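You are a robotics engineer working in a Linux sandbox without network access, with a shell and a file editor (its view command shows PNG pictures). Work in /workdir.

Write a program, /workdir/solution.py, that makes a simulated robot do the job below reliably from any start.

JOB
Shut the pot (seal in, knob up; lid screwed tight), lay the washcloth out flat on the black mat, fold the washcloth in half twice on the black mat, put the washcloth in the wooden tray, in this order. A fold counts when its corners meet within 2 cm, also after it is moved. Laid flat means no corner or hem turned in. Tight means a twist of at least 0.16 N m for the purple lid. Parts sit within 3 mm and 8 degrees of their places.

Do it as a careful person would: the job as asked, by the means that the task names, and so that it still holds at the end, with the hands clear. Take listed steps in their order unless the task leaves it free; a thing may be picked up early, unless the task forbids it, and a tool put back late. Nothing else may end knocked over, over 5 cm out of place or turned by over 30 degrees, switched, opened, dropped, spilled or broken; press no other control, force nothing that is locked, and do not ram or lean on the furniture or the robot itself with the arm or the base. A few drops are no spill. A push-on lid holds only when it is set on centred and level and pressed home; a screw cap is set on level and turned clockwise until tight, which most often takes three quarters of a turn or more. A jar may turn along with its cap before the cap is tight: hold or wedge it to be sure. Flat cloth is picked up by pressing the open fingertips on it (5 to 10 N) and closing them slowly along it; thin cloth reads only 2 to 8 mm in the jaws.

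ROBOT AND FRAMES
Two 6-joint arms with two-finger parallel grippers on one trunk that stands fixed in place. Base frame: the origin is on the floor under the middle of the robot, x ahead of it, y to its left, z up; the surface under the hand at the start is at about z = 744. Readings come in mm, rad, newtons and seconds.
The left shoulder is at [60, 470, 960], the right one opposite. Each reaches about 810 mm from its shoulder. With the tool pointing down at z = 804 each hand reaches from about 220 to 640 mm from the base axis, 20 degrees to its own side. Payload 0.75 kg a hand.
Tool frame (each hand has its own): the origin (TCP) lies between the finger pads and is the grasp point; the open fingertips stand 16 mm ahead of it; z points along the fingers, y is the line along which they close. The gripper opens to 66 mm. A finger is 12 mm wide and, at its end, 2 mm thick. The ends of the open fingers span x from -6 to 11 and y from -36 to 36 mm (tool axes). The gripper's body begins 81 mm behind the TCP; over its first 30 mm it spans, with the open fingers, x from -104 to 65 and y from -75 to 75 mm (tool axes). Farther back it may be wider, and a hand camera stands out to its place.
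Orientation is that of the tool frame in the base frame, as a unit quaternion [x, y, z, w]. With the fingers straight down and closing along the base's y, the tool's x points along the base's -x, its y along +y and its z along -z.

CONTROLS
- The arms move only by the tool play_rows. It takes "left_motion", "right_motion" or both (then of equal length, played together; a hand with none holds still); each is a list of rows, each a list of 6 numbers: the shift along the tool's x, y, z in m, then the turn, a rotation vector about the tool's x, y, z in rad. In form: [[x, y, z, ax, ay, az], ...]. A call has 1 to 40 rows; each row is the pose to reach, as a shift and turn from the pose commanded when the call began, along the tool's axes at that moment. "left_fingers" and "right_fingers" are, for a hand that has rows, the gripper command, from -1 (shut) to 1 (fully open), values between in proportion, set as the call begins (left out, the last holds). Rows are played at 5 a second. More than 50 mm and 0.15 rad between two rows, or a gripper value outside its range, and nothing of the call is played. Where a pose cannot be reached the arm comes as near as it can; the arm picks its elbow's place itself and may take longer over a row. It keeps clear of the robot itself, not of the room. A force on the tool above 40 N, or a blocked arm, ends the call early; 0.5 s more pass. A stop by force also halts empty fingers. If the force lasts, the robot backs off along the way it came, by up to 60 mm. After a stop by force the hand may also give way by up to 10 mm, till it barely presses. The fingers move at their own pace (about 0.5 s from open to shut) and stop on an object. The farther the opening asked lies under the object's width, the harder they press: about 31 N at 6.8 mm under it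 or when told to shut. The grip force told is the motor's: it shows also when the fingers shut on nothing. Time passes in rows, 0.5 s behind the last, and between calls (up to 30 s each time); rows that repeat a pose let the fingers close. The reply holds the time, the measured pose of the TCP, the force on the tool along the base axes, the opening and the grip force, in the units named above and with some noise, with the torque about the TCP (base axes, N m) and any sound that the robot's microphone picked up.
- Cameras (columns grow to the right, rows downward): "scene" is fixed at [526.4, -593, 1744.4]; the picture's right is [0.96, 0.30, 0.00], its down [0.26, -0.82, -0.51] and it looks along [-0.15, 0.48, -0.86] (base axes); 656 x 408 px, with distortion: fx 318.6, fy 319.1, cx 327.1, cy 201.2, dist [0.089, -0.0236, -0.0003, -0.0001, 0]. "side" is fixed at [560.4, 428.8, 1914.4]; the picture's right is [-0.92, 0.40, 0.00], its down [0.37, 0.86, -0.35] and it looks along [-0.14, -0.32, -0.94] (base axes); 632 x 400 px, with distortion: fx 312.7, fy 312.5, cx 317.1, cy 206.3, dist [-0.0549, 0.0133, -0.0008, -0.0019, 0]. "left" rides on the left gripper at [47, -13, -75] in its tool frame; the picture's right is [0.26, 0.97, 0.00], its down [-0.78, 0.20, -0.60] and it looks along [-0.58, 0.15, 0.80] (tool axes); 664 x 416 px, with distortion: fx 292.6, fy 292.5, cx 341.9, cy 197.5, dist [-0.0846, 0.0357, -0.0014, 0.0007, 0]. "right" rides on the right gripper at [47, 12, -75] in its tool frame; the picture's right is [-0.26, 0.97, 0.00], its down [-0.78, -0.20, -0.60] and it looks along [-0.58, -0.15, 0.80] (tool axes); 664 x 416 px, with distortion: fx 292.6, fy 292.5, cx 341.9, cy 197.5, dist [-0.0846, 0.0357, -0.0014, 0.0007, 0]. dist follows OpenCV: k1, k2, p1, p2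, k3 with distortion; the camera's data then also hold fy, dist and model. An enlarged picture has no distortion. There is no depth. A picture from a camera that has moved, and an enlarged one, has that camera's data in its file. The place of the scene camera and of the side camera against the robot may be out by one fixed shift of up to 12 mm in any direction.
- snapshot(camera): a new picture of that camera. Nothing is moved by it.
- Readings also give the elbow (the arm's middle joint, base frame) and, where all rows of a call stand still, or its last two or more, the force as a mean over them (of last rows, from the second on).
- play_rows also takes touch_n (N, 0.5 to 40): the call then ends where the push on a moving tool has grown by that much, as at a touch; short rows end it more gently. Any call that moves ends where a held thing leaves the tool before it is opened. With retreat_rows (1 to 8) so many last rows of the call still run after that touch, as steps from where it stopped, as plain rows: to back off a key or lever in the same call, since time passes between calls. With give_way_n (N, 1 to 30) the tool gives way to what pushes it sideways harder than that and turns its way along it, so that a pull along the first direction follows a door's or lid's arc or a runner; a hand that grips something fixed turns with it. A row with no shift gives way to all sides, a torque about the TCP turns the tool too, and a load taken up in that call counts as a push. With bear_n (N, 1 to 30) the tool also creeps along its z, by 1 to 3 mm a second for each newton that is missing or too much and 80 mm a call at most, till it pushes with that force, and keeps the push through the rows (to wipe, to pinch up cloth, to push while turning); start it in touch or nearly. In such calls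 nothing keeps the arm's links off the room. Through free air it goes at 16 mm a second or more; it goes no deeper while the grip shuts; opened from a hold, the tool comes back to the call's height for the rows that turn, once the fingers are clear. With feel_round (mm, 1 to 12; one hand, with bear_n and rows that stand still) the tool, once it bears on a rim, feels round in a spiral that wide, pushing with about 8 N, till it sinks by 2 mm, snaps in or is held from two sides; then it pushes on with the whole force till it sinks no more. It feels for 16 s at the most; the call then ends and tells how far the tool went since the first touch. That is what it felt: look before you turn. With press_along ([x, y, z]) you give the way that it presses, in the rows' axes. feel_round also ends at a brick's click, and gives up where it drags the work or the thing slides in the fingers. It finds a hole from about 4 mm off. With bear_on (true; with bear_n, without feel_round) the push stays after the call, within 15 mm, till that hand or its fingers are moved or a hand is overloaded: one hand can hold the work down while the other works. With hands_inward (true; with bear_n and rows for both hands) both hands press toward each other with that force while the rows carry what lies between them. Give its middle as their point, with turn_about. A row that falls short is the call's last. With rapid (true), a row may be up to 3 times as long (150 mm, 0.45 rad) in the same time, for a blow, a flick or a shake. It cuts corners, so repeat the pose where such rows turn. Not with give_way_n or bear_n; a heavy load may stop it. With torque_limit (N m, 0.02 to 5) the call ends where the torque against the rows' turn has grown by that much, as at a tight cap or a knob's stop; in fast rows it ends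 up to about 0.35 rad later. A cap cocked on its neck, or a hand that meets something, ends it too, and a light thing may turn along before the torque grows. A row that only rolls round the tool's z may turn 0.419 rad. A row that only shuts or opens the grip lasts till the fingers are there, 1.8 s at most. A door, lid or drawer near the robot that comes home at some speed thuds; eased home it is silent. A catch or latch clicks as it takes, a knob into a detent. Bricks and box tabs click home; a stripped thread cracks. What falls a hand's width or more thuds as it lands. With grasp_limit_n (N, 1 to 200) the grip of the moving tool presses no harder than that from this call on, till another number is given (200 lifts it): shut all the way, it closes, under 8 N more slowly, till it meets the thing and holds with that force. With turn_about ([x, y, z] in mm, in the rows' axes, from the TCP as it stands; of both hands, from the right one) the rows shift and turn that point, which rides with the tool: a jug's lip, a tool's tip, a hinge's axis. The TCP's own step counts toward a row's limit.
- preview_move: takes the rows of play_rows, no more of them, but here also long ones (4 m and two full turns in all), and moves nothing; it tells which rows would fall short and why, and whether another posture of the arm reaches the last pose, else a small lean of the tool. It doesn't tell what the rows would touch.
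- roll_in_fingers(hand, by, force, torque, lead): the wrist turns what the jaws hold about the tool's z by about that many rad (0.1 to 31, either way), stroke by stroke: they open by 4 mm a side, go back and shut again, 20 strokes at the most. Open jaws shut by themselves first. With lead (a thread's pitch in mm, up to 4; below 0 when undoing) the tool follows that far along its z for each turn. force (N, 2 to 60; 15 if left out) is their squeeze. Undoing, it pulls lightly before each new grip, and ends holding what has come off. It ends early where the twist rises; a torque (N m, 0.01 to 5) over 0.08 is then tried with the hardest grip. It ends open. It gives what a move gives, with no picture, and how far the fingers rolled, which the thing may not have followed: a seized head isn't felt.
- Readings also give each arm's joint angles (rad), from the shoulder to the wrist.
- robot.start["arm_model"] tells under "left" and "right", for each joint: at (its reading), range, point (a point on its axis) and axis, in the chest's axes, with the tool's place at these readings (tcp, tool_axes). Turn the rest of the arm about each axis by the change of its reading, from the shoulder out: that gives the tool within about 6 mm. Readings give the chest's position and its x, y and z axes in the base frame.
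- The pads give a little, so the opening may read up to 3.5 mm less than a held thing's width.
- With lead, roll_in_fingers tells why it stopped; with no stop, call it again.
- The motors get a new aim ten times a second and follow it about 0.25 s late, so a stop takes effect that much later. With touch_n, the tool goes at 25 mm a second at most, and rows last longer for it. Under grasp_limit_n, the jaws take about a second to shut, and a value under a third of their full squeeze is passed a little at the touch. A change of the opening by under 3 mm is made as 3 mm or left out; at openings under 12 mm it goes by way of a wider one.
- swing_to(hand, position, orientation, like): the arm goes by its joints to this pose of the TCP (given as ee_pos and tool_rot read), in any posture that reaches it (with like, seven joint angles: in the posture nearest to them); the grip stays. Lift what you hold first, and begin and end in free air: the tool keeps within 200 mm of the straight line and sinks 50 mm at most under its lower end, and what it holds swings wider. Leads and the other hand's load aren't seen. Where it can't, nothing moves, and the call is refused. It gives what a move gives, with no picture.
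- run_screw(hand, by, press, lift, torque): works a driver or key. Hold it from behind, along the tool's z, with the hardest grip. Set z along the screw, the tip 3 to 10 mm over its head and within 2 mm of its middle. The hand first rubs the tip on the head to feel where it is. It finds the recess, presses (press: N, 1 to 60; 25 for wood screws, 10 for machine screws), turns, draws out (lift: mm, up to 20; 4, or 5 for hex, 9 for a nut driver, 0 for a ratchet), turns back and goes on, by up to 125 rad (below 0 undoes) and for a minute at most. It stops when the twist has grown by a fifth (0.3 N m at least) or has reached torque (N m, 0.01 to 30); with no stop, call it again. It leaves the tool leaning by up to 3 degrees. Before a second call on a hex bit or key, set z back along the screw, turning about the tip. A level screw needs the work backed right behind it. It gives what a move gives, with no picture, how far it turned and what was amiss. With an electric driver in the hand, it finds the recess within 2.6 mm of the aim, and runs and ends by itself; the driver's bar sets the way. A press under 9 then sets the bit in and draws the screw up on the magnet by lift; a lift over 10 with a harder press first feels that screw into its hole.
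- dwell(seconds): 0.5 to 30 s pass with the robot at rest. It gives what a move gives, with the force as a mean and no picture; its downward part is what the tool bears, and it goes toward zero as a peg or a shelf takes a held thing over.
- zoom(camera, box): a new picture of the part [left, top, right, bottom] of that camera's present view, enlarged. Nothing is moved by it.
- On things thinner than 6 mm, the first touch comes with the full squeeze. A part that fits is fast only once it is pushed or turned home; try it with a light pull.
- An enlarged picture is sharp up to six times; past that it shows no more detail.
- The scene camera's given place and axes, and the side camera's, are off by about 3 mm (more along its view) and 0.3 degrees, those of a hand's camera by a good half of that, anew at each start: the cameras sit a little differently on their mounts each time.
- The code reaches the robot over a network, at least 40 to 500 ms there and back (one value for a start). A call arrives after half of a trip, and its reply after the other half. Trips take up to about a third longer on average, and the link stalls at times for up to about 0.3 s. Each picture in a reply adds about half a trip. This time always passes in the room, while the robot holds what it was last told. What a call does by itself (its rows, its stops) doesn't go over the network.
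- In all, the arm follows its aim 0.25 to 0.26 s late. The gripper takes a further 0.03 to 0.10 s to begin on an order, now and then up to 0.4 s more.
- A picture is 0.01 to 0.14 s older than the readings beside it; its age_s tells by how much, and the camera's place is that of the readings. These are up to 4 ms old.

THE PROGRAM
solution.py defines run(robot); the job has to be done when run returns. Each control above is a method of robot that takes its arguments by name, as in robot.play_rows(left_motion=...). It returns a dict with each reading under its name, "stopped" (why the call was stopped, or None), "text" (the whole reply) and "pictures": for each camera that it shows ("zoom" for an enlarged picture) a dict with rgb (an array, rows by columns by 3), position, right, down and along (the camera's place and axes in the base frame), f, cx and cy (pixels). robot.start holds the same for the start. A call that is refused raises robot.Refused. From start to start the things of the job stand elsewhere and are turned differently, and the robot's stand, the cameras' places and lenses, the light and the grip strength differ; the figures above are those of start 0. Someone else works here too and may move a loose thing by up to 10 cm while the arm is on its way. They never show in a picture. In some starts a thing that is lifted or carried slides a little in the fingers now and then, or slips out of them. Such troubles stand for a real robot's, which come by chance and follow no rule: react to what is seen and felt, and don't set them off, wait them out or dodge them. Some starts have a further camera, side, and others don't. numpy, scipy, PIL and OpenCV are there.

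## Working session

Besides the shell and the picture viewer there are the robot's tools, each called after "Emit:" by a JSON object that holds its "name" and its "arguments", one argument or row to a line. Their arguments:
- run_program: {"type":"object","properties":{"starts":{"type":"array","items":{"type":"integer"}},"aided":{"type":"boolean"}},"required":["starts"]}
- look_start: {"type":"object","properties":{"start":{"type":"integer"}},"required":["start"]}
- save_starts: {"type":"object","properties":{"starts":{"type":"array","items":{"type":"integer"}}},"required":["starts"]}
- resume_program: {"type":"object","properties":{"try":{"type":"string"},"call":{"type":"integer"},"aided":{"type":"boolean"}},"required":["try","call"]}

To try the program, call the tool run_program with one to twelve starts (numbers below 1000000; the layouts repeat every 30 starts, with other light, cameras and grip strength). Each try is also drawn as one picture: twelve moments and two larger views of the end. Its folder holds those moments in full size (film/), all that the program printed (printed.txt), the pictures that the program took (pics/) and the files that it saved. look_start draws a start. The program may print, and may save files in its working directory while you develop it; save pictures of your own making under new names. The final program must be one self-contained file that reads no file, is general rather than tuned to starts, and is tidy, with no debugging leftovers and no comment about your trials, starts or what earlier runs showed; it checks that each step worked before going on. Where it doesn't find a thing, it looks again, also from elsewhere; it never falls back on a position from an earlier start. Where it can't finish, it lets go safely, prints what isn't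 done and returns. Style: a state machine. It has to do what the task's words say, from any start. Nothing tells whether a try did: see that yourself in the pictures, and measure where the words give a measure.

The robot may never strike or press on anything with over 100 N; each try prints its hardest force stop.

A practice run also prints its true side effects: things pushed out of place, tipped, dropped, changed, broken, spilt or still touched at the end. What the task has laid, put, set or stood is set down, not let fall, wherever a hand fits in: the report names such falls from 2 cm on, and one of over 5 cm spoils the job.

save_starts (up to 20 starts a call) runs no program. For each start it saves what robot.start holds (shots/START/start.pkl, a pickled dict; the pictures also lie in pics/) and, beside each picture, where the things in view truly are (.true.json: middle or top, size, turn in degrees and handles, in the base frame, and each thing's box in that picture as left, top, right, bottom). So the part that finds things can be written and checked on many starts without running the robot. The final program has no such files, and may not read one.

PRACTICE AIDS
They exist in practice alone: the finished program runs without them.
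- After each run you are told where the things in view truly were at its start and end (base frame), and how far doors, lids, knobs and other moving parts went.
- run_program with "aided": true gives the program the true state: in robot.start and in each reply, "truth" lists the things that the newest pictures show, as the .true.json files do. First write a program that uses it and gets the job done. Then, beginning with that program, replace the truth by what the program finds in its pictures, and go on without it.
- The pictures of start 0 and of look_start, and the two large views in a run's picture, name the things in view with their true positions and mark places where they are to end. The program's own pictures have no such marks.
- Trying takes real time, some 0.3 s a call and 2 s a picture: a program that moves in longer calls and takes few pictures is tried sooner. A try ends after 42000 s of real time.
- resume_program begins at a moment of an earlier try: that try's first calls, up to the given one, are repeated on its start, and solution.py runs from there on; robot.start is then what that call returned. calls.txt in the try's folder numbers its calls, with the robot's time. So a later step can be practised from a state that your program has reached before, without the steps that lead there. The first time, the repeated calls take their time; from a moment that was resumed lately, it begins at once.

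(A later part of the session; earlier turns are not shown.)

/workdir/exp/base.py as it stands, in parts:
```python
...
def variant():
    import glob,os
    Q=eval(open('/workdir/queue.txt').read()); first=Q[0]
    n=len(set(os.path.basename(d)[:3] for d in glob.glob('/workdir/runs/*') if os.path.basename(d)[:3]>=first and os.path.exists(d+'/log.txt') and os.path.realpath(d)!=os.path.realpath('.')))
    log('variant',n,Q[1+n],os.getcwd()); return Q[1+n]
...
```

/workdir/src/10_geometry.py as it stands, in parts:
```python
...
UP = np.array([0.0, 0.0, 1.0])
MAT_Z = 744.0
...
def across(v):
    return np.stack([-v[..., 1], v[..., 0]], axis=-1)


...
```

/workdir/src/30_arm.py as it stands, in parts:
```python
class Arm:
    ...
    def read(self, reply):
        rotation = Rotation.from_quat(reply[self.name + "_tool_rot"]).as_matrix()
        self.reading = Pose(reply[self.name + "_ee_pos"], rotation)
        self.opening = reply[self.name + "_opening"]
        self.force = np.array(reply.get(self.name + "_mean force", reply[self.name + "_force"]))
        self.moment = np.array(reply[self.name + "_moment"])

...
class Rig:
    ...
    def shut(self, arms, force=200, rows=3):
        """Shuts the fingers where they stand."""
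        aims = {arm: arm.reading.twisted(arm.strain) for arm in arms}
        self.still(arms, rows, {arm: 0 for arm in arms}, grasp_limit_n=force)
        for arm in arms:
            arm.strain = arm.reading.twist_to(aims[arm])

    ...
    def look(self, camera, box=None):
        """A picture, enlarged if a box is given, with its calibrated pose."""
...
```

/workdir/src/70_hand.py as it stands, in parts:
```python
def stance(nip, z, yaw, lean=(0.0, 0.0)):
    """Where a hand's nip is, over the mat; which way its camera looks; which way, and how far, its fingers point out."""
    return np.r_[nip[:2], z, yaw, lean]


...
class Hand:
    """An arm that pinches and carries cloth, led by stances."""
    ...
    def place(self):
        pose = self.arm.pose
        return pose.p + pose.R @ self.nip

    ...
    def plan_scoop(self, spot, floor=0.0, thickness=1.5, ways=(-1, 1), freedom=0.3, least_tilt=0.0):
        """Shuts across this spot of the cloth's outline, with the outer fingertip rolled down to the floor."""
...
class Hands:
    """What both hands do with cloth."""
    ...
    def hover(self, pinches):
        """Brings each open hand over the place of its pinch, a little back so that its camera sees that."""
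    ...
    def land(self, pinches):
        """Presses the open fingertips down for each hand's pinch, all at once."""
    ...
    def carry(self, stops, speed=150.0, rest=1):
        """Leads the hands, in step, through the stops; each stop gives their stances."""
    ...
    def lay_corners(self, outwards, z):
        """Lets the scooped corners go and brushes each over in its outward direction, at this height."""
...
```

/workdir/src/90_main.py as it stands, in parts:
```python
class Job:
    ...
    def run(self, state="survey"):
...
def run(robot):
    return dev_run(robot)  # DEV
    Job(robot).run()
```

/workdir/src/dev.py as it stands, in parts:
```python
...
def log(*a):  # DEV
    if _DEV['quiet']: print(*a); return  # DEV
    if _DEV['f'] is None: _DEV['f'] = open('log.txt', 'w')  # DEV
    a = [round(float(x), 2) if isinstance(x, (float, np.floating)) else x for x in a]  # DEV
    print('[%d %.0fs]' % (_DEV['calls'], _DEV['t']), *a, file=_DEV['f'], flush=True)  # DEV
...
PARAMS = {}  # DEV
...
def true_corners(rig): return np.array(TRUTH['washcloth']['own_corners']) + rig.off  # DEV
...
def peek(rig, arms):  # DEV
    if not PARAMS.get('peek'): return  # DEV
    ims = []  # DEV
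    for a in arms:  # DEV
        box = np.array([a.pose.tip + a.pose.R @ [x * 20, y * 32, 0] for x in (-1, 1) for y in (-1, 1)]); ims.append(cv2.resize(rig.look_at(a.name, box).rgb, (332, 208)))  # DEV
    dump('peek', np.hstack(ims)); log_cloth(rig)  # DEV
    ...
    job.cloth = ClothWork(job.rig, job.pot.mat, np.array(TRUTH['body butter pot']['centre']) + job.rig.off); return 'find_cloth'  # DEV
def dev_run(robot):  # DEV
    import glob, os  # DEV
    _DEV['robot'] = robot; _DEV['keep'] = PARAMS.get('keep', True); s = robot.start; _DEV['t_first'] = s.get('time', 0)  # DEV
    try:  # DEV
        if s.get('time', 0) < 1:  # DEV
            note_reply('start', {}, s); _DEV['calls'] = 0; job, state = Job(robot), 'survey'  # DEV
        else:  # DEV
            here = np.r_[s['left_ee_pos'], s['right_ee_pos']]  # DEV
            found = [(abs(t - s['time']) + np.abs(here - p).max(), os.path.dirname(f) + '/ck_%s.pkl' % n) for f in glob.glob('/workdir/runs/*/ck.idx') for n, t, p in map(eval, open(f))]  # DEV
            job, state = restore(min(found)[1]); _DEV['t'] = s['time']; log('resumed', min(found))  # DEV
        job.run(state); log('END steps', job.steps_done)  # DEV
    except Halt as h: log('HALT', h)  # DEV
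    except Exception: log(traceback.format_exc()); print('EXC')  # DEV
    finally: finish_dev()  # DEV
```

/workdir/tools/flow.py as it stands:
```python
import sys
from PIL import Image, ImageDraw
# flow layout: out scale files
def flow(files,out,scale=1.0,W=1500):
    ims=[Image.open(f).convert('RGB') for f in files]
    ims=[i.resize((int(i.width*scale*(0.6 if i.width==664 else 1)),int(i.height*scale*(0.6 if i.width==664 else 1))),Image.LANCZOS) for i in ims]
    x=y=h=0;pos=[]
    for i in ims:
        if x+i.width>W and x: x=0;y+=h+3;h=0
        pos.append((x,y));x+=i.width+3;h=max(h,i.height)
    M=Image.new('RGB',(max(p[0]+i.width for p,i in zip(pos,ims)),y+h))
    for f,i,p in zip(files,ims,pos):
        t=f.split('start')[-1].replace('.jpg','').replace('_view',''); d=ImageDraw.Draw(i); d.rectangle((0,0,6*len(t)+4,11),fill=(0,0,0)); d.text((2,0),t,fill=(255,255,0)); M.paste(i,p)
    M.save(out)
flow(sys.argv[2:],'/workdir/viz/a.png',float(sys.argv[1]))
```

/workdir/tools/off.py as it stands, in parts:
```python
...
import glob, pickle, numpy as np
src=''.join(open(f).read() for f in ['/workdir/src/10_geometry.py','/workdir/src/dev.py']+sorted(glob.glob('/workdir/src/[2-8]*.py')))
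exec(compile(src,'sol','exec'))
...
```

View /workdir/viz/a.png

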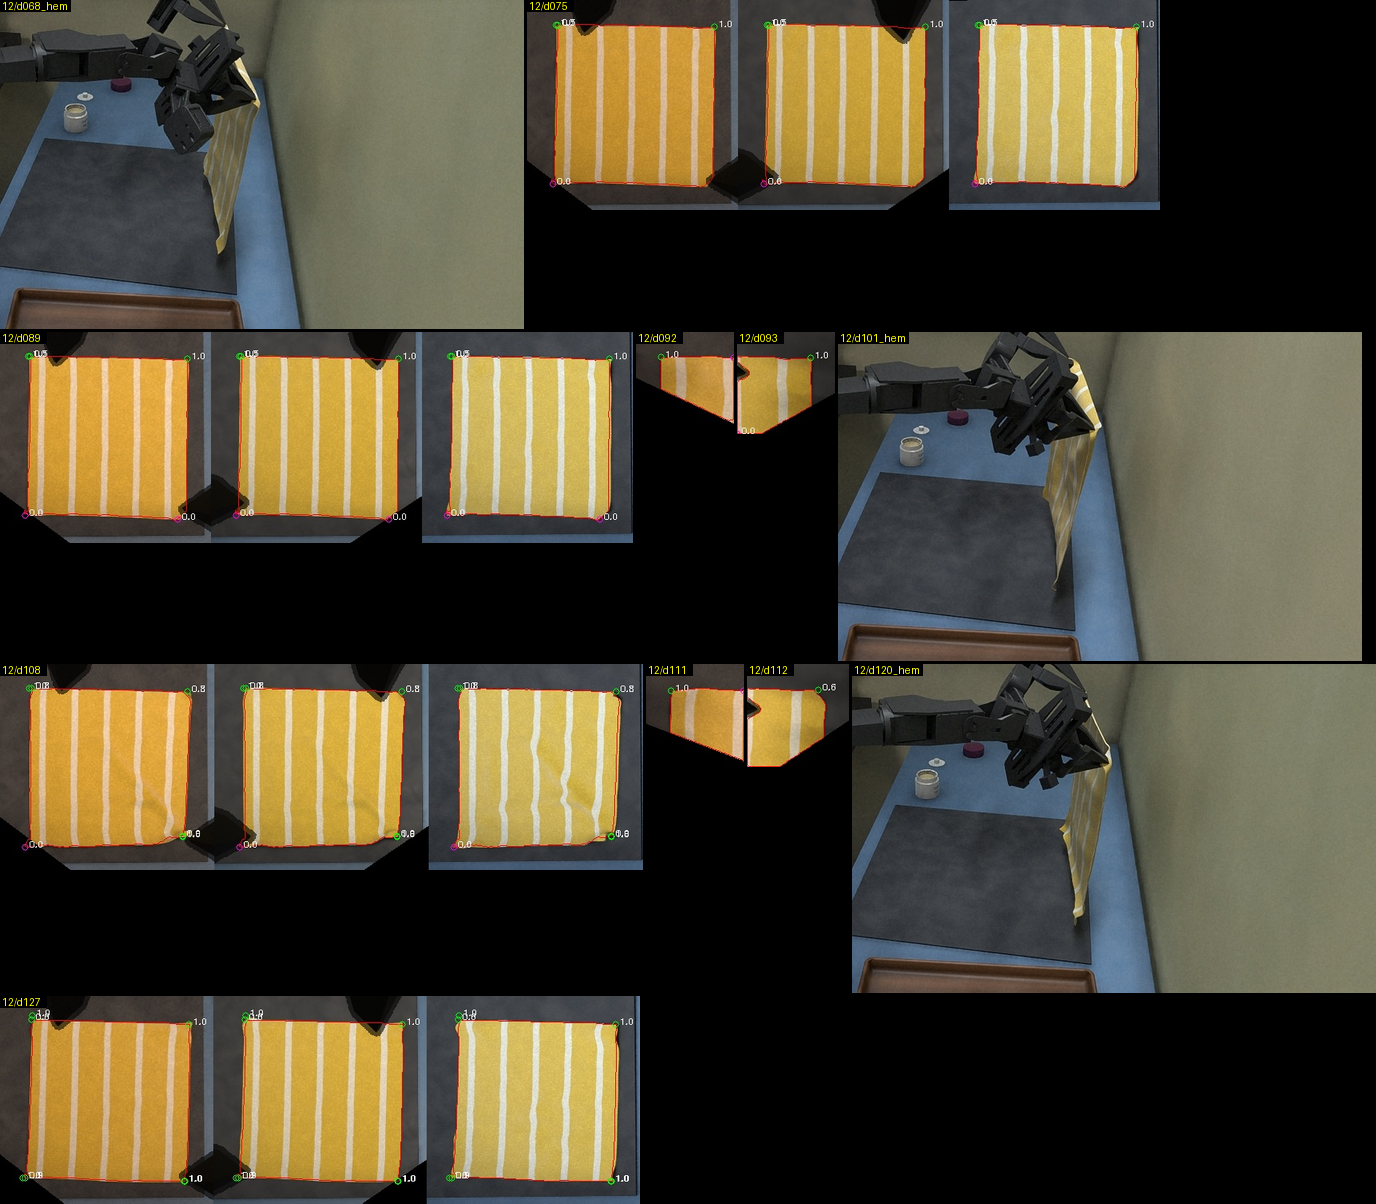

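```bash
cd /workdir && W=200 ./lg 050_start12 | awk '/STATE fold_once/{p=1} p'
```

```text
[128 228s] STATE fold_once 1
[131 233s]   close look left [359.6 126.8] [-0.2 -0.3] err [-0.1  2.8] [-0.3  2.5]
[132 233s]   close look right [ 351.5 -171.2] [-1.6 -1.3] err [ 1.8 -4.2] [ 0.2 -5.5]
[134 237s]   landed left [365.5 119.9   1.2] off [ 4.7 -5.6 -0.2] yaw -137.61 lean [ 1.9 -2. ] roll 2.19 [-8.   8.9 10.9]
[134 237s]   landed right [ 356.5 -166.3    1.2] off [ 4.6  2.2 -0.4] yaw 133.15 lean [2.  1.9] roll 1.81 [-12.5 -12.   20.3]
[135 239s]   shut left 1.7 moved [ 8.  -9.4  0.5] roll 2.96 [-4.   3.8  8.1]
[135 239s]   shut right 1.7 moved [10.1  7.4  0.3] roll 2.88 [-3.6 -3.8 11.1]
[137 239s] cloth [[639, -175, 5], [364, -155, 1], [378, 115, 12], [645, 113, 1]] open 0.97 top 13.0 pairs 276 all 390
[138 243s]   carried left 1.7 [235.7 109.  108. ] off [ 0.9 -0.8 -2. ] yaw -96.88 tilt 0.4
[138 243s]   carried right 1.7 [ 235.1 -159.7  107.5] off [ 0.3  0.1 -2.5] yaw 96.88 tilt 0.53
[139 243s] cloth [[466, -188, 6], [236, -153, 106], [239, 115, 118], [480, 101, 1]] open 0.84 top 118.0 pairs 268 all 395
[139 243s]   tail [array([477. , 107.1]), array([ 466.1, -189.8])] [array([-2.7,  6. ]), array([ 0.4, -1.8])]
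[140 247s]   carried left 1.7 [456.8  93.6   8.2] off [-2.4 -0.4  0.2] yaw -47.1 tilt 0.41
[140 247s]   carried right 1.7 [ 445.8 -174.3    7.2] off [-3.5  1.1 -0.8] yaw 42.9 tilt 0.56
[141 247s] cloth [[465, -188, 10], [448, -169, 6], [455, 98, 18], [480, 101, 1]] open 0.5 top 19.0 pairs 30 all 290
[147 255s] cloth [[467, -189, 5], [464, -174, 17], [482, 107, 14], [479, 102, 1]] open 0.5 top 17.0 pairs 19 all 297
[147 255s] sheet [405.5 -37.9] sides [141.4 298.1 138.2 300.7] fill 1.034 gaps [4.4 0.9 2.3 1.5] shown 1.0 turn -2.12 scores [0.8, 0.5, 0.4, 0.4]
[147 255s] STATE fold_twice 1
[150 261s]   close look left [481.2 111.5] [ 3.5 -0.2] err [-0.5  4.4] [3.  4.2]
[151 261s]   close look right [339.8 111.9] [3.8 0.3] err [-138.9    9.9] [-135.1   10.1]
[153 265s]   landed left [478.4 104.9   1.6] off [ 0.9 -0.3  0.6] yaw -44.48 lean [-2.8 -2.9] roll 3.63 [ 7.2 -2.1  4.7]
[153 265s]   landed right [349.9 105.6   1.6] off [ 0.3 -1.8  0.8] yaw 43.69 lean [23.5 16.8] roll 3.29 [ 3.5 10.3  4.4]
[154 267s]   shut left 1.7 moved [ -8.8 -10.2   1.2] roll 3.99 [ 5.5 -5.   5.3]
[154 267s]   shut right 1.7 moved [10.9 -8.4  1.6] roll 4.14 [2.7 5.4 6.6]
[156 267s] cloth [[467, -189, 5], [465, -174, 17], [469, 97, 5], [479, 103, 1]] open 0.48 top 17.0 pairs 19 all 292
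[157 271s]   carried left 1.7 [467.3 172.4 105.1] off [-2.3  1.4 -4.9] yaw 0.0 tilt 0.67
[157 271s]   carried right 1.7 [359.8 169.   99.6] off [ -1.   -2.  -10.4] yaw 11.46 tilt 46.8
[158 271s] cloth [[459, -102, 6], [474, -72, 12], [467, 172, 107], [443, 182, 1]] open 0.45 top 109.0 pairs 109 all 292
[158 271s]   tail [ 459.6 -102.8] 123.09 [ 0.9 -0.8]
[159 276s]   carried left 1.7 [450.4 -82.2  13.1] off [4.1 0.1 3.1] yaw 33.09 tilt 34.53
[159 276s]   carried right 1.7 [342.7 -57.5  17.8] off [2.9 2.3 7.8] yaw -40.87 tilt 37.72
[160 276s] cloth [[459, -102, 7], [474, -72, 13], [448, -80, 15], [392, 70, 17]] open 0.28 top 29.0 pairs 160 all 185
[166 285s] cloth [[459, -102, 5], [475, -73, 13], [452, -96, 13], [389, 75, 14]] open 0.29 top 33.0 pairs 182 all 191
[166 285s] sheet [398.4 -33.3] sides [156.7 103.4 125.1 153.4] fill 1.374 gaps [7.2 0.1 0.9 1.9] shown 1.0 turn -2.62 scores [0.0, 0.0, 0.0, 0.0]
[166 285s] TROUBLE fold_twice the second fold is not neat
[167 285s] HALT fold_twice
[167 285s] real seconds 602.76
```

```bash
cd /workdir && ls runs | tr '\n' ' '; W=220 ./lg 046 | head -70; rm -f viz/a.png; python3 tools/flow.py 1.0 $(ls runs/050_start12/d*.jpg | awk -F'/d' '{n=substr($2,1,3)+0; if(n>=131 && n<=166) print}')
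```

```text
003_start0 005_start0 005_start14 005_start3 005_start8 006_start0 006_start33 007_start0 007_start8 008_start0 008_start1 008_start12 008_start14 008_start3 008_start6 008_start8 008_start9 009_start0 009_start12 009_start14 009_start23 009_start3 009_start5 009_start8 009_start9 010_start0 010_start14 010_start23 010_start5 010_start8 010_start9 011_start9 012_start9 013_start9 014_start9 015_start9 016_start9 017_start9 018_start9 019_start9 020_start9 021_start9 022_start9 023_start9 024_start9 025_start9 026_start9 027_start9 028_start0 028_start11 028_start3 029_start0 029_start11 029_start17 029_start3 030_start17 031_start17 031_start5 032_start0 032_start11 032_start17 032_start2 032_start3 033_start0 033_start11 033_start2 033_start3 033_start5 034_start9 035_start9 036_start9 037_start9 038_start9 039_start9 040_start9 041_start9 042_start9 043_start9 044_start9 045_start9 046_start9 047_start9 048_start9 049_start0 049_start1 049_start23 049_start3 049_start8 049_start9 050_start0 050_start1 050_start12 050_start17 050_start2 050_start23 050_start3 050_start5 050_start8 050_start9 == runs/046_start9/
[82 198s] cloth [[468, -156, 751], [467, -149, 760], [477, 135, 752], [481, 138, 749]] open 0.51 top 760.0
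[84 206s]   landed left off [ 0.5 -0.7  0.5] yaw -45.85 tilt 4.01 [ 7.3 -2.8  6.1]
[84 206s]   landed right off [ 0.3 -1.5  0.5] yaw 49.84 tilt 30.8 [ 2.5 12.1  3.6]
[85 207s]   shut left 2.2 off [-6.9 -9.3  1.5] [ 4.4 -3.3  6.6]
[85 207s]   shut right 2.0 off [12.1 -7.5  1.3] [3.7 8.4 5.1]
[87 207s] cloth [[468, -156, 753], [469, -144, 761], [468, 124, 756], [468, 124, 749]] open 0.49 top 761.0
[87 207s] in [-13.4 -15.6] [ 18.4 -14. ] gap [115.4  -6.6]
[88 212s]   carried left 2.2 [469.  180.2 106.8] off [-1.   0.7 -3.2] tilt 0.62
[88 212s]   carried right 1.8 [356.9 183.6 101.7] off [ 2.4 -2.4 -8.3] tilt 51.39
[89 212s] cloth [[468, -71, 753], [471, -55, 760], [468, 179, 858], [467, 180, 852]] open 0.44 top 858.0
[90 212s] cloth [[468, -70, 753], [471, -55, 760], [468, 179, 858], [467, 180, 852]] open 0.44 top 858.0
[90 212s] tail [475.1 -69.7] 131.02 6.88
[91 217s]   carried left 2.0 [460.5 -58.1  13.1] off [-1.5 -3.5  3.1] tilt 25.39
[91 217s]   carried right 1.8 [351.2 -45.5  15.9] off [4.6 1.  5.9] tilt 37.96
[92 217s] cloth [[469, -71, 745], [473, -63, 758], [460, -53, 764], [460, -57, 758]] open 0.25 top 770.0
[99 227s] cloth [[469, -71, 746], [478, -70, 750], [473, -84, 750], [478, -66, 756]] open 0.27 top 767.0
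[99 227s] MISMATCH [[-9.0, -1.0, -4.0], [5.0, 18.0, 6.0]] all 19.62
[101 227s] cloth [[469, -71, 746], [478, -70, 750], [473, -84, 750], [478, -66, 756]] open 0.27 top 767.0
[104 239s]   landed right off [0.1 0.2 0.2] yaw -49.12 tilt 0.0 [ 0.8  1.1 10.1]
[105 245s]   shut right 4.8 off [ 0.1 -0.1  0.1] [ 0.9  1.4 12.1]
[106 245s] cloth [[464, -69, 745], [464, -70, 748], [473, -83, 751], [461, -65, 758]] open 0.26 top 780.0
[107 247s]   carried right 2.1 [464.8 -73.9  22.4] off [-1.9 -2.  -8.1] tilt 1.11
[108 247s] cloth [[462, -71, 766], [463, -72, 770], [472, -84, 772], [458, -66, 780]] open 0.25 top 794.0
[109 253s]   carried right 2.1 [ 447.8 -218.3  205.5] off [-1.  -1.6  5.5] tilt 1.25
[110 253s] cloth [[446, -215, 948], [447, -215, 951], [457, -227, 954], [441, -210, 962]] open 0.12 top 970.0
[111 258s]   carried right 2.0 [ 597.3 -362.7    8.1] off [-0.   2.4  0.1] tilt 0.57
[112 258s] cloth [[594, -358, 752], [595, -359, 755], [605, -370, 757], [589, -352, 766]] open 0.22 top 780.0
[117 265s] cloth [[593, -357, 747], [601, -355, 752], [604, -372, 755], [599, -350, 757]] open 0.23 top 778.0
[117 265s] MISMATCH [[-8.0, -2.0, -5.0], [-5.0, 22.0, 2.0]] all 22.65
[117 265s] real seconds 157.73
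```

View /workdir/viz/a.png

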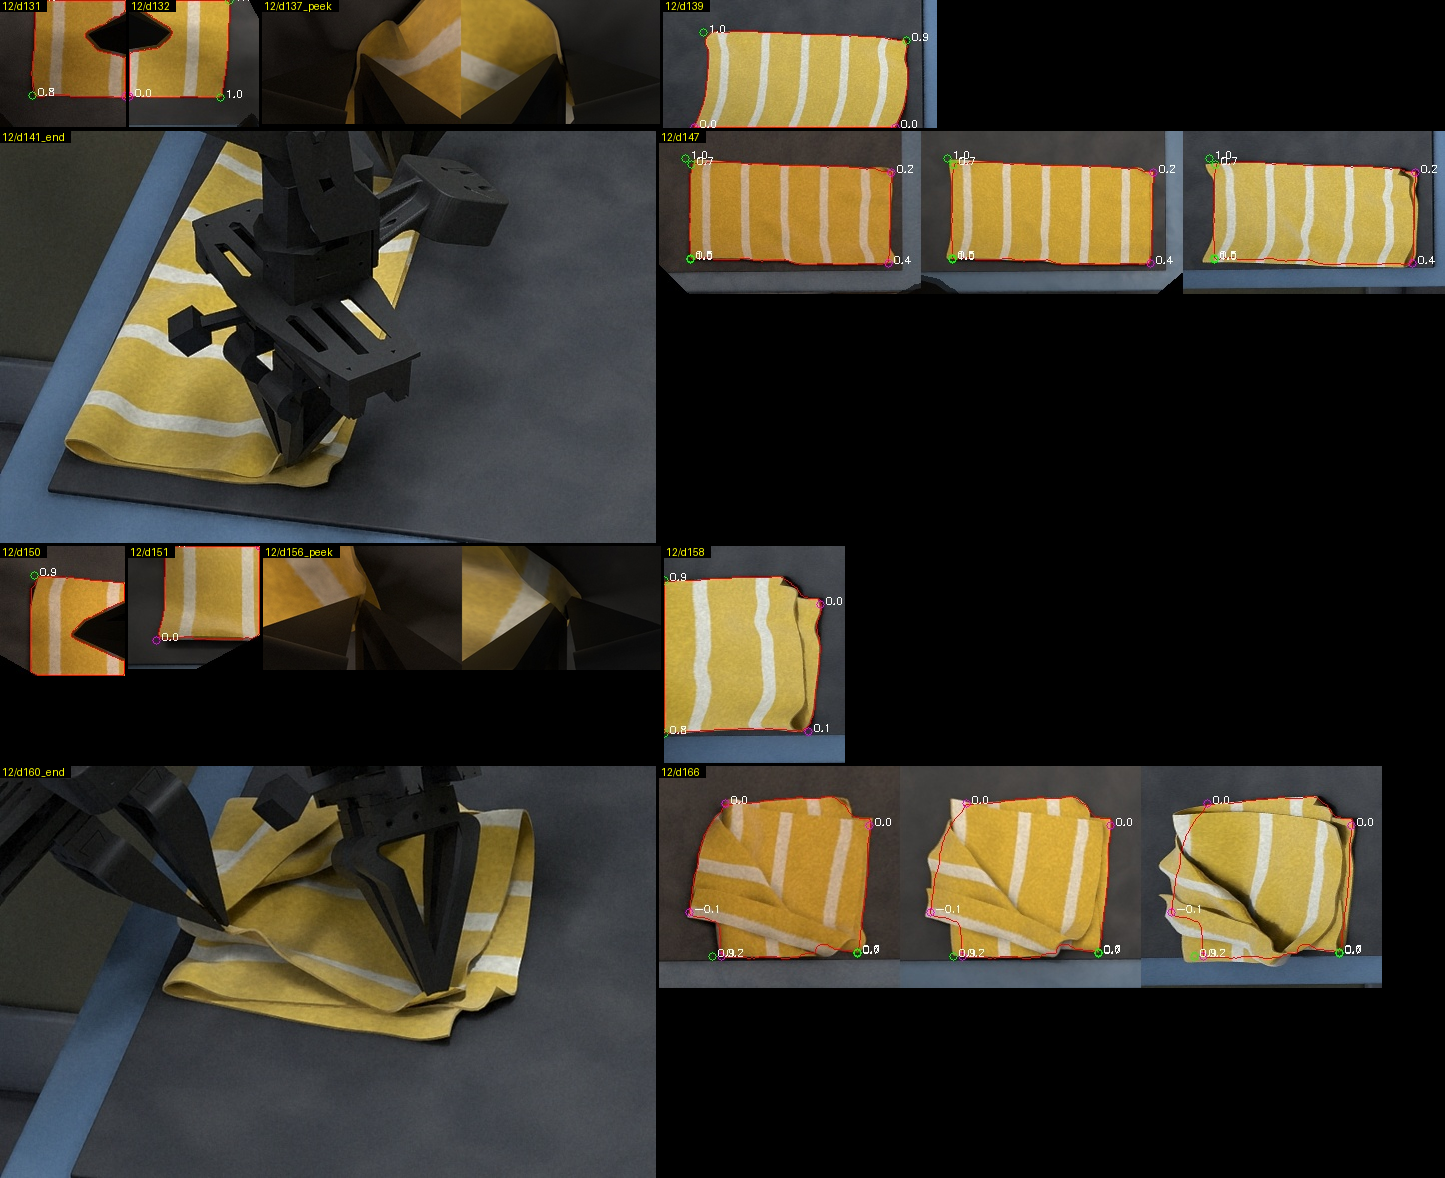

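```bash
cd /workdir && grep -n -A10 "def variant" exp/base.py; cat runs/050_start12/ck.idx | cut -c1-60; G="cloth\|sheet" W=200 ./lg 050_start12 | sed -n '8,22p'; G="STATE\|TROUBLE\|close look\|sheet" W=200 ./lg 050_start2 | tail -12;  G="STATE\|TROUBLE\|close look" W=200 ./lg 050_start0 | sed -n '14,32p'
```

```text
50:def variant():
51-    import glob,os
52-    Q=eval(open('/workdir/queue.txt').read()); first=Q[0]
53-    n=len(set(os.path.basename(d)[:3] for d in glob.glob('/workdir/runs/*') if os.path.basename(d)[:3]>=first and os.path.exists(d+'/log.txt') and os.path.realpath(d)!=os.path.realpath('.')))
54-    log('variant',n,Q[1+n],os.getcwd()); return Q[1+n]
55-def close_up(rig,points,name,half=45,cams=('scene','side')):
56-    ims=[]
57-    for p in points:
58-        box=np.array([[p[0]+a*half,p[1]+b*half,z] for a in(-1,1) for b in(-1,1) for z in (744,790)])
59-        for c in cams: ims.append(cv2.resize(rig.look_at(c,box).rgb[:,120:540],(280,277)))
60-    dump(name,np.hstack(ims)); logcloth(rig)
('021_find_cloth', 24.4, [302.1, 433.2, 1017.6, 294.3, -438.
('027_judge_cloth', 30.1, [419.1, 393.9, 1170.9, 299.4, -441
('028_trail', 31.3, [419.2, 393.9, 1171.0, 299.5, -441.2, 10
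('043_stretch', 66.5, [646.2, 150.4, 769.6, 296.8, -441.6, 1
('066_lay', 108.8, [446.9, -6.4, 761.1, 655.0, -166.0, 777.9
('076_judge_cloth', 133.9, [362.2, 143.9, 1132.8, 358.8, -18
('077_iron', 135.1, [362.2, 143.8, 1132.9, 358.9, -181.3, 11
('090_judge_cloth', 156.6, [357.6, 150.9, 1120.6, 365.0, -18
('099_lay', 168.7, [651.7, 96.8, 758.4, 647.9, -163.5, 765.5
('109_judge_cloth', 192.4, [360.2, 145.9, 1134.5, 357.7, -18
('118_lay', 204.4, [642.2, 100.5, 759.2, 634.2, -158.1, 765.
('128_judge_cloth', 227.9, [361.8, 143.0, 1133.2, 356.0, -18
('129_fold_once', 229.1, [361.9, 142.9, 1133.3, 356.1, -181.
('148_fold_twice', 256.7, [298.6, 139.0, 1145.7, 308.5, -168
[48 74s] cloth [[515, 66, 1], [370, -51, 1], [492, -25, 14], [614, 208, 1]] open 0.43 top 35.0 pairs 173 all 356
[52 80s] cloth [[515, 66, 1], [383, -39, 1], [492, -25, 14], [614, 208, 1]] open 0.42 top 35.0 pairs 173 all 338
[59 98s] cloth [[504, 42, 1], [651, -153, 18], [415, -1, 5], [618, 214, 2]] open 0.64 top 32.0 pairs 281 all 369
[65 107s] cloth [[504, 42, 1], [651, -153, 17], [434, 0, 8], [615, 215, 2]] open 0.62 top 34.0 pairs 266 all 370
[75 132s] cloth [[649, -174, 1], [361, -159, 1], [362, 122, 7], [655, 120, 1]] open 1.0 top 9.0 pairs 293 all 412
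[75 132s] sheet [503.7 -26.4] sides [296.3 295.6 297.1 292.3] fill 1.003 gaps [ 0.4  2.2 11.5  0.9] shown 1.0 turn -1.15 scores [0.4, 0.8, 1.0, 1.0]
[75 132s] STATE judge_cloth 2
[89 154s] cloth [[648, -174, 1], [363, -158, 1], [362, 123, 8], [655, 120, 1]] open 1.0 top 8.0 pairs 293 all 412
[89 154s] sheet [503.7 -26.3] sides [297.1 298.  298.4 292.8] fill 0.997 gaps [ 1.5  1.1 11.5  1.2] shown 1.0 turn -1.84 scores [0.5, 0.8, 1.0, 1.0]
[89 154s] STATE judge_cloth 3
[98 167s] cloth [[633, -158, 10], [363, -158, 1], [362, 123, 8], [641, 103, 1]] open 0.99 top 10.0 pairs 280 all 390
[108 190s] cloth [[366, -163, 19], [629, -167, 10], [646, 122, 1], [357, 119, 16]] open 0.98 top 20.0 pairs 289 all 400
[108 190s] sheet [502.9 -21.3] sides [293.9 291.3 263.7 302.2] fill 1.033 gaps [5.9 1.9 2.1 9.4] shown 1.0 turn -1.93 scores [0.9, 0.8, 0.0, 1.0]
[108 190s] STATE judge_cloth 4
[117 203s] cloth [[362, -163, 20], [618, -156, 15], [629, 108, 5], [357, 119, 16]] open 0.97 top 20.0 pairs 272 all 381
[140 257s] sheet [456.3  73.2] sides [ 78.4 322.7  61.3 252.6] fill 1.617 gaps [2.4 7.  2.6 4.1] shown 1.0 turn -33.69 scores [0.0, 0.0, 0.0, 0.0]
[140 257s] STATE judge_cloth 5
[141 259s] STATE trail 5
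[145 266s]   close look right [402.  -59.9] [0.8 3. ] err [ 53.9 -14.5] [ 54.7 -11.4]
[156 296s] STATE stretch 3
[162 306s] TROUBLE stretch from close by the cloth does not look as it did
[165 310s] STATE find_cloth 6
[172 320s] sheet [539.4  41.6] sides [377.6 141.3 273.2  37.6] fill 1.625 gaps [16.  24.8  2.   0.1] shown 1.0 turn -40.47 scores [-0.2, 0.0, 0.0, 0.0]
[172 320s] STATE judge_cloth 6
[173 322s] STATE trail 6
[177 329s]   close look left [410.8 122. ] [-1.1  0.7] err [  5.7 -61.5] [  4.6 -60.8]
[188 358s] STATE stretch 4
[81 148s]   close look right [436.3 -78.7] [-1.9  6. ] err [79.4 18. ] [77.5 24.1]
[92 178s] STATE stretch 1
[98 187s] TROUBLE stretch from close by the cloth does not look as it did
[101 190s] STATE find_cloth 4
[108 199s] STATE judge_cloth 4
[109 202s] STATE trail 4
[113 209s]   close look right [558.4 -65.1] [1.2 1.4] err [ 33.5 -68.3] [ 34.7 -66.9]
[113 209s] TROUBLE trail the cloth is out of reach
[114 209s] STATE find_cloth 5
[121 218s] STATE judge_cloth 5
[122 221s] STATE trail 5
[126 228s]   close look left [402.  52.] [-4.   0.5] err [ -3.8 -81.2] [ -7.8 -80.7]
[137 259s] STATE stretch 2
[143 268s]   close look right [347.6 -89.7] [-5.7  2.9] err [ 3.8 -4.9] [-1.9 -2. ]
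[154 291s] TROUBLE stretch the cloth is out of reach
[157 295s] STATE find_cloth 6
[164 304s] STATE judge_cloth 6
[165 307s] STATE trail 6
[169 314s]   close look left [521.8 119.9] [-1.1 -0.8] err [-33.   35.6] [-34.1  34.8]
```

```bash
cd /workdir && python3 - <<'E'
s=open('src/dev.py').read()
s=s.replace("        job.run(state); log('END steps', job.steps_done)  # DEV","""        if PARAMS.get('queue'): PARAMS.update(variant())  # DEV
        for k, v in PARAMS.items():  # DEV
            if '.' in k: setattr(globals()[k.split('.')[0]], k.split('.')[1], v)  # DEV
        if 'experiment' in globals(): return experiment(job)  # DEV
        job.run(PARAMS.get('state', state)); log('END steps', job.steps_done)  # DEV""")
s=s.replace("def dev_run(robot):  # DEV","""def variant():  # DEV
    import glob, os  # DEV
    Q = eval(open('/workdir/queue.txt').read())  # DEV
    n = len(set(os.path.basename(d)[:3] for d in glob.glob('/workdir/runs/*') if os.path.basename(d)[:3] >= Q[0] and os.path.exists(d + '/log.txt') and os.path.realpath(d) != os.path.realpath('.')))  # DEV
    log('VAR', n, Q[1 + n]); return Q[1 + n]  # DEV
def dev_run(robot):  # DEV""")
open('src/dev.py','w').write(s)
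E
cat > exp/s1.py <<'E'
def tips(rig, places, what, dirs):
    rig.look('scene', [300, 180, 360, 220]); c = true_corners(rig); out = []
    for p, d in zip(places, dirs):
        q = c[np.argmin(np.linalg.norm(c[:, :2] - p[:2], axis=1))]; out.append(np.array([(q[:2] - p[:2]) @ d, (q[:2] - p[:2]) @ across(d), q[2] - MAT_Z]))
    log('TIP', what, *out)
def experiment(job):
    cloth, rig = job.cloth, job.rig; hands = cloth.hands; L, R = hands.both
    for pair, v in zip((('near_left', 'near_right'), ('far_left', 'far_right')), PARAMS['sets']):
        Hand.SCOOP_DEPTH, Hand.SCOOP_DRAW, Hands.PRESS = v['depth'], v.get('draw', 11), v.get('press', 6)
        log('SET', pair, v)
        spots = {L: getattr(cloth.sheet, pair[0]), R: getattr(cloth.sheet, pair[1])}
        rig.look('scene', [300, 180, 360, 220]); c = true_corners(rig)
        first = [c[np.argmin(np.linalg.norm(c[:, :2] - s.place, axis=1))] for s in spots.values()]; dirs = [s.inward for s in spots.values()]
        for s, f in zip(spots.values(), first): s.place = f[:2] - 2 * s.inward
        tips(rig, first, 'before', dirs)
        plan = {h: h.plan_scoop(s, thickness=v['th'], ways=((-h.arm.side if 'near' in pair[0] else h.arm.side),)) for h, s in spots.items()}
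        hands.hover(plan); hands.land(plan); tips(rig, first, 'landed', dirs); peek(rig, rig.arms)
        log('   nip in', [round(float((h.place[:2] - f[:2]) @ d), 1) for h, f, d in zip(hands.both, first, dirs)])
        for h in hands.both: h.pinch, h.nip = plan[h], plan[h].nip
        rig.shut(rig.arms, hands.GRIP)
        for h in hands.both: h.stance = np.r_[h.place - MAT_Z * UP, plan[h].stance[3:]]
        tips(rig, first, 'shut', dirs); peek(rig, rig.arms)
        log('   nip in', [round(float((h.place[:2] - f[:2]) @ d), 1) for h, f, d in zip(hands.both, first, dirs)], 'opening', L.arm.opening, R.arm.opening)
        down = {h: np.r_[h.stance[:2], 8, h.stance[3], 0, 0] for h in hands.both}
        try:
            hands.carry([{h: d + [0, 0, 30, 0, 0, 0] for h, d in down.items()}], 80, rest=2)
            tips(rig, [h.place for h in hands.both], 'lifted (from nip; z+38)', dirs); peek(rig, rig.arms)
            hands.carry([down], 80)
        except Trouble as t: log('LOST', L.arm.opening, R.arm.opening)
        hands.lay_corners({h: -d for h, d in zip(hands.both, dirs)}, 5)
        tips(rig, first, 'laid', dirs); peek(rig, rig.arms)
E
cat > queue.txt <<'E'
['051', dict(sets=[dict(depth=24.5, th=1.5), dict(depth=16, th=1.5)]),
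 dict(sets=[dict(depth=16, th=1.5), dict(depth=24.5, th=6, press=3, draw=18)]),
 dict(sets=[dict(depth=24.5, th=6, press=3, draw=18), dict(depth=24.5, th=1.5)]),
 dict(sets=[dict(depth=18, th=5, press=3, draw=16), dict(depth=18, th=5, press=3, draw=16)])]
E
./mk 'queue=1,peek=1' exp/s1.py
```

```text
(no output)
```

Emit:
{"name": "resume_program", "arguments": {
  "try": "050_start12",
  "call": 129,
  "aided": true
}}

```text
start 12: the program ran to its end; ended at 269 s after 40 calls; force stops 0; side effects: none; picture: runs/051_start12/film.png
truly, at the start (base frame, mm): body butter pot middle [391.0, 278.0, 766.0], turned 90.0 degrees; white seal middle [386.0, 436.0, 746.0], turned -82.0 degrees; purple lid middle [470.0, 508.0, 750.0], turned -61.0 degrees; washcloth middle [575.0, 326.0, 755.0], its own corners [[622.0, 331.0, 745.0], [620.0, 248.0, 741.0], [535.0, 310.0, 741.0], [547.0, 486.0, 742.0]], 36% lying open; black mat top [540.0, 0.0, 744.0], turned -90.0 degrees; cloth tray top [584.0, -380.0, 746.0], turned -85.0 degrees
truly, at the end (base frame, mm): body butter pot middle [391.0, 278.0, 766.0], turned 90.0 degrees; white seal middle [386.0, 436.0, 746.0], turned -82.0 degrees; purple lid middle [470.0, 508.0, 750.0], turned -61.0 degrees; washcloth middle [503.0, -29.0, 745.0], its own corners [[642.0, -178.0, 745.0], [374.0, -161.0, 745.0], [362.0, 119.0, 756.0], [644.0, 108.0, 745.0]], 99% lying open; black mat top [540.0, 0.0, 744.0], turned -90.0 degrees; cloth tray top [584.0, -380.0, 746.0], turned -85.0 degrees; wooden tray middle [584.0, -380.0, 754.0], turned -85.0 degrees
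```

```bash
cd /workdir; G="TIP\|nip in\|SET\|LOST\|Err\|resumed\|line" ./lg 051
```

```text
== runs/051_start12/
[129 229s] resumed (np.float64(0.20000000000004547), '/workdir/runs/050_start12/ck_129_fold_once.pkl')
[129 229s] SET ('near_left', 'near_right') {'depth': 24.5, 'th': 1.5}
[131 229s] TIP before [0. 0. 7.] [0. 0. 1.]
[135 237s] TIP landed [ 6.5 -1.8 10. ] [ 5.7 -1.2  1. ]
[137 237s]    nip in [14.0, 14.4]
[139 240s] TIP shut [17.8 -2.7 15. ] [22.  -1.4  1. ]
[141 240s]    nip in [18.2, 20.2] opening 1.7 1.7
[143 242s] TIP lifted (from nip; z+38) [-0.2 -1.3 49. ] [ 1.6 -2.2 33. ]
[149 248s] TIP laid [-6.9 -3.1 11. ] [20.5 -0.   1. ]
[151 248s] SET ('far_left', 'far_right') {'depth': 16, 'th': 1.5}
[153 248s] TIP before [0. 0. 1.] [0. 0. 6.]
[157 258s] TIP landed [-1.5 -5.6  1. ] [0.7 0.7 1. ]
[159 258s]    nip in [3.7, 4.0]
[161 261s] TIP shut [15.5 -7.2  1. ] [9.9 3.  0. ]
[163 261s]    nip in [15.4, 8.8] opening 1.2 0.0
[164 264s] LOST 1.2 0.0
[167 269s] TIP laid [ 6.3 -5.   1. ] [4.2 0.1 1. ]
```

Emit:
{"name": "resume_program", "arguments": {
  "try": "050_start12",
  "call": 129,
  "aided": true
}}

```text
start 12: the program ran to its end; ended at 254 s after 22 calls; force stops 0; side effects: none; picture: runs/052_start12/film.png
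truly, at the start (base frame, mm): body butter pot middle [391.0, 278.0, 766.0], turned 90.0 degrees; white seal middle [386.0, 436.0, 746.0], turned -82.0 degrees; purple lid middle [470.0, 508.0, 750.0], turned -61.0 degrees; washcloth middle [575.0, 326.0, 755.0], its own corners [[622.0, 331.0, 745.0], [620.0, 248.0, 741.0], [535.0, 310.0, 741.0], [547.0, 486.0, 742.0]], 36% lying open; black mat top [540.0, 0.0, 744.0], turned -90.0 degrees; cloth tray top [584.0, -380.0, 746.0], turned -85.0 degrees
truly, at the end (base frame, mm): body butter pot middle [391.0, 278.0, 766.0], turned 90.0 degrees; white seal middle [386.0, 436.0, 746.0], turned -82.0 degrees; purple lid middle [470.0, 508.0, 750.0], turned -61.0 degrees; washcloth middle [510.0, -36.0, 745.0], its own corners [[652.0, -187.0, 750.0], [358.0, -175.0, 749.0], [370.0, 116.0, 748.0], [662.0, 104.0, 745.0]], 100% lying open; black mat top [540.0, 0.0, 744.0], turned -90.0 degrees; cloth tray top [584.0, -380.0, 746.0], turned -85.0 degrees; wooden tray middle [584.0, -380.0, 754.0], turned -85.0 degrees
EXC
```

Emit:
{"name": "resume_program", "arguments": {
  "try": "050_start12",
  "call": 129,
  "aided": true
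}}

```text
start 12: the program ran to its end; ended at 238 s after 5 calls; force stops 1, the hardest at 41 N; side effects: washcloth is still touched; picture: runs/053_start12/film.png
truly, at the start (base frame, mm): body butter pot middle [391.0, 278.0, 766.0], turned 90.0 degrees; white seal middle [386.0, 436.0, 746.0], turned -82.0 degrees; purple lid middle [470.0, 508.0, 750.0], turned -61.0 degrees; washcloth middle [575.0, 326.0, 755.0], its own corners [[622.0, 331.0, 745.0], [620.0, 248.0, 741.0], [535.0, 310.0, 741.0], [547.0, 486.0, 742.0]], 36% lying open; black mat top [540.0, 0.0, 744.0], turned -90.0 degrees; cloth tray top [584.0, -380.0, 746.0], turned -85.0 degrees
truly, at the end (base frame, mm): body butter pot middle [391.0, 278.0, 766.0], turned 90.0 degrees; white seal middle [386.0, 436.0, 746.0], turned -82.0 degrees; purple lid middle [470.0, 508.0, 750.0], turned -61.0 degrees; washcloth middle [510.0, -36.0, 745.0], its own corners [[652.0, -187.0, 750.0], [359.0, -175.0, 745.0], [372.0, 112.0, 751.0], [662.0, 104.0, 745.0]], 100% lying open; black mat top [540.0, 0.0, 744.0], turned -90.0 degrees; cloth tray top [584.0, -380.0, 746.0], turned -85.0 degrees; wooden tray middle [584.0, -380.0, 754.0], turned -85.0 degrees
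EXC
```

Emit:
{"name": "resume_program", "arguments": {
  "try": "050_start12",
  "call": 129,
  "aided": true
}}

```text
start 12: the program ran to its end; ended at 238 s after 5 calls; force stops 1, the hardest at 40 N; side effects: washcloth is still touched; picture: runs/054_start12/film.png
truly, at the start (base frame, mm): body butter pot middle [391.0, 278.0, 766.0], turned 90.0 degrees; white seal middle [386.0, 436.0, 746.0], turned -82.0 degrees; purple lid middle [470.0, 508.0, 750.0], turned -61.0 degrees; washcloth middle [575.0, 326.0, 755.0], its own corners [[622.0, 331.0, 745.0], [620.0, 248.0, 741.0], [535.0, 310.0, 741.0], [547.0, 486.0, 742.0]], 36% lying open; black mat top [540.0, 0.0, 744.0], turned -90.0 degrees; cloth tray top [584.0, -380.0, 746.0], turned -85.0 degrees
truly, at the end (base frame, mm): body butter pot middle [391.0, 278.0, 766.0], turned 90.0 degrees; white seal middle [386.0, 436.0, 746.0], turned -82.0 degrees; purple lid middle [470.0, 508.0, 750.0], turned -61.0 degrees; washcloth middle [510.0, -36.0, 745.0], its own corners [[652.0, -187.0, 750.0], [359.0, -175.0, 745.0], [373.0, 112.0, 752.0], [662.0, 104.0, 745.0]], 100% lying open; black mat top [540.0, 0.0, 744.0], turned -90.0 degrees; cloth tray top [584.0, -380.0, 746.0], turned -85.0 degrees; wooden tray middle [584.0, -380.0, 754.0], turned -85.0 degrees
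EXC
```

```bash
cd /workdir; G="TIP\|nip in\|SET\|LOST\|Err\|line" ./lg 052 053 054 | sed 's/^\[[^]]*\]//'; rm -f viz/a.png; python3 tools/flow.py 0.9 runs/051_start12/d*peek.jpg runs/053_start12/d*peek.jpg
```

```text
== runs/052_start12/
 SET ('near_left', 'near_right') {'depth': 16, 'th': 1.5}
 TIP before [0. 0. 7.] [0. 0. 1.]
 TIP landed [2.8 0.1 1. ] [2.8 1.5 1. ]
    nip in [9.8, 9.0]
 TIP shut [13.4  1.3  0. ] [16.3 -0.2  7. ]
    nip in [13.7, 14.7] opening 0.0 1.4
 LOST 0.0 1.4
 TIP laid [0.7 0.7 4. ] [-0.7  0.7  5. ]
 SET ('far_left', 'far_right') {'depth': 24.5, 'th': 6, 'press': 3, 'draw': 18}
 TIP before [0. 0. 1.] [0. 0. 6.]
  File "solution.py", line 231, in dev_run
  File "solution.py", line 2136, in experiment
  File "solution.py", line 1537, in land
== runs/053_start12/
 SET ('near_left', 'near_right') {'depth': 24.5, 'th': 6, 'press': 3, 'draw': 18}
 TIP before [0. 0. 7.] [0. 0. 1.]
  File "solution.py", line 231, in dev_run
  File "solution.py", line 2136, in experiment
  File "solution.py", line 1537, in land
== runs/054_start12/
 SET ('near_left', 'near_right') {'depth': 18, 'th': 5, 'press': 3, 'draw': 16}
 TIP before [0. 0. 7.] [0. 0. 1.]
  File "solution.py", line 231, in dev_run
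  File "solution.py", line 2136, in experiment
  File "solution.py", line 1537, in landTraceback (most recent call last):
  File "/workdir/tools/flow.py", line 15, in <module>
    flow(sys.argv[2:],'/workdir/viz/a.png',float(sys.argv[1]))
    ~~~~^^^^^^^^^^^^^^^^^^^^^^^^^^^^^^^^^^^^^^^^^^^^^^^^^^^^^^
  File "/workdir/tools/flow.py", line 5, in flow
    ims=[Image.open(f).convert('RGB') for f in files]
         ~~~~~~~~~~^^^
    fp = builtins.open(filename, "rb")
FileNotFoundError: [Errno 2] No such file or directory: 'runs/053_start12/d*peek.jpg'
```

View /workdir/viz/a.png

```text
The path /workdir/viz/a.png does not exist. Please provide a valid path.
```

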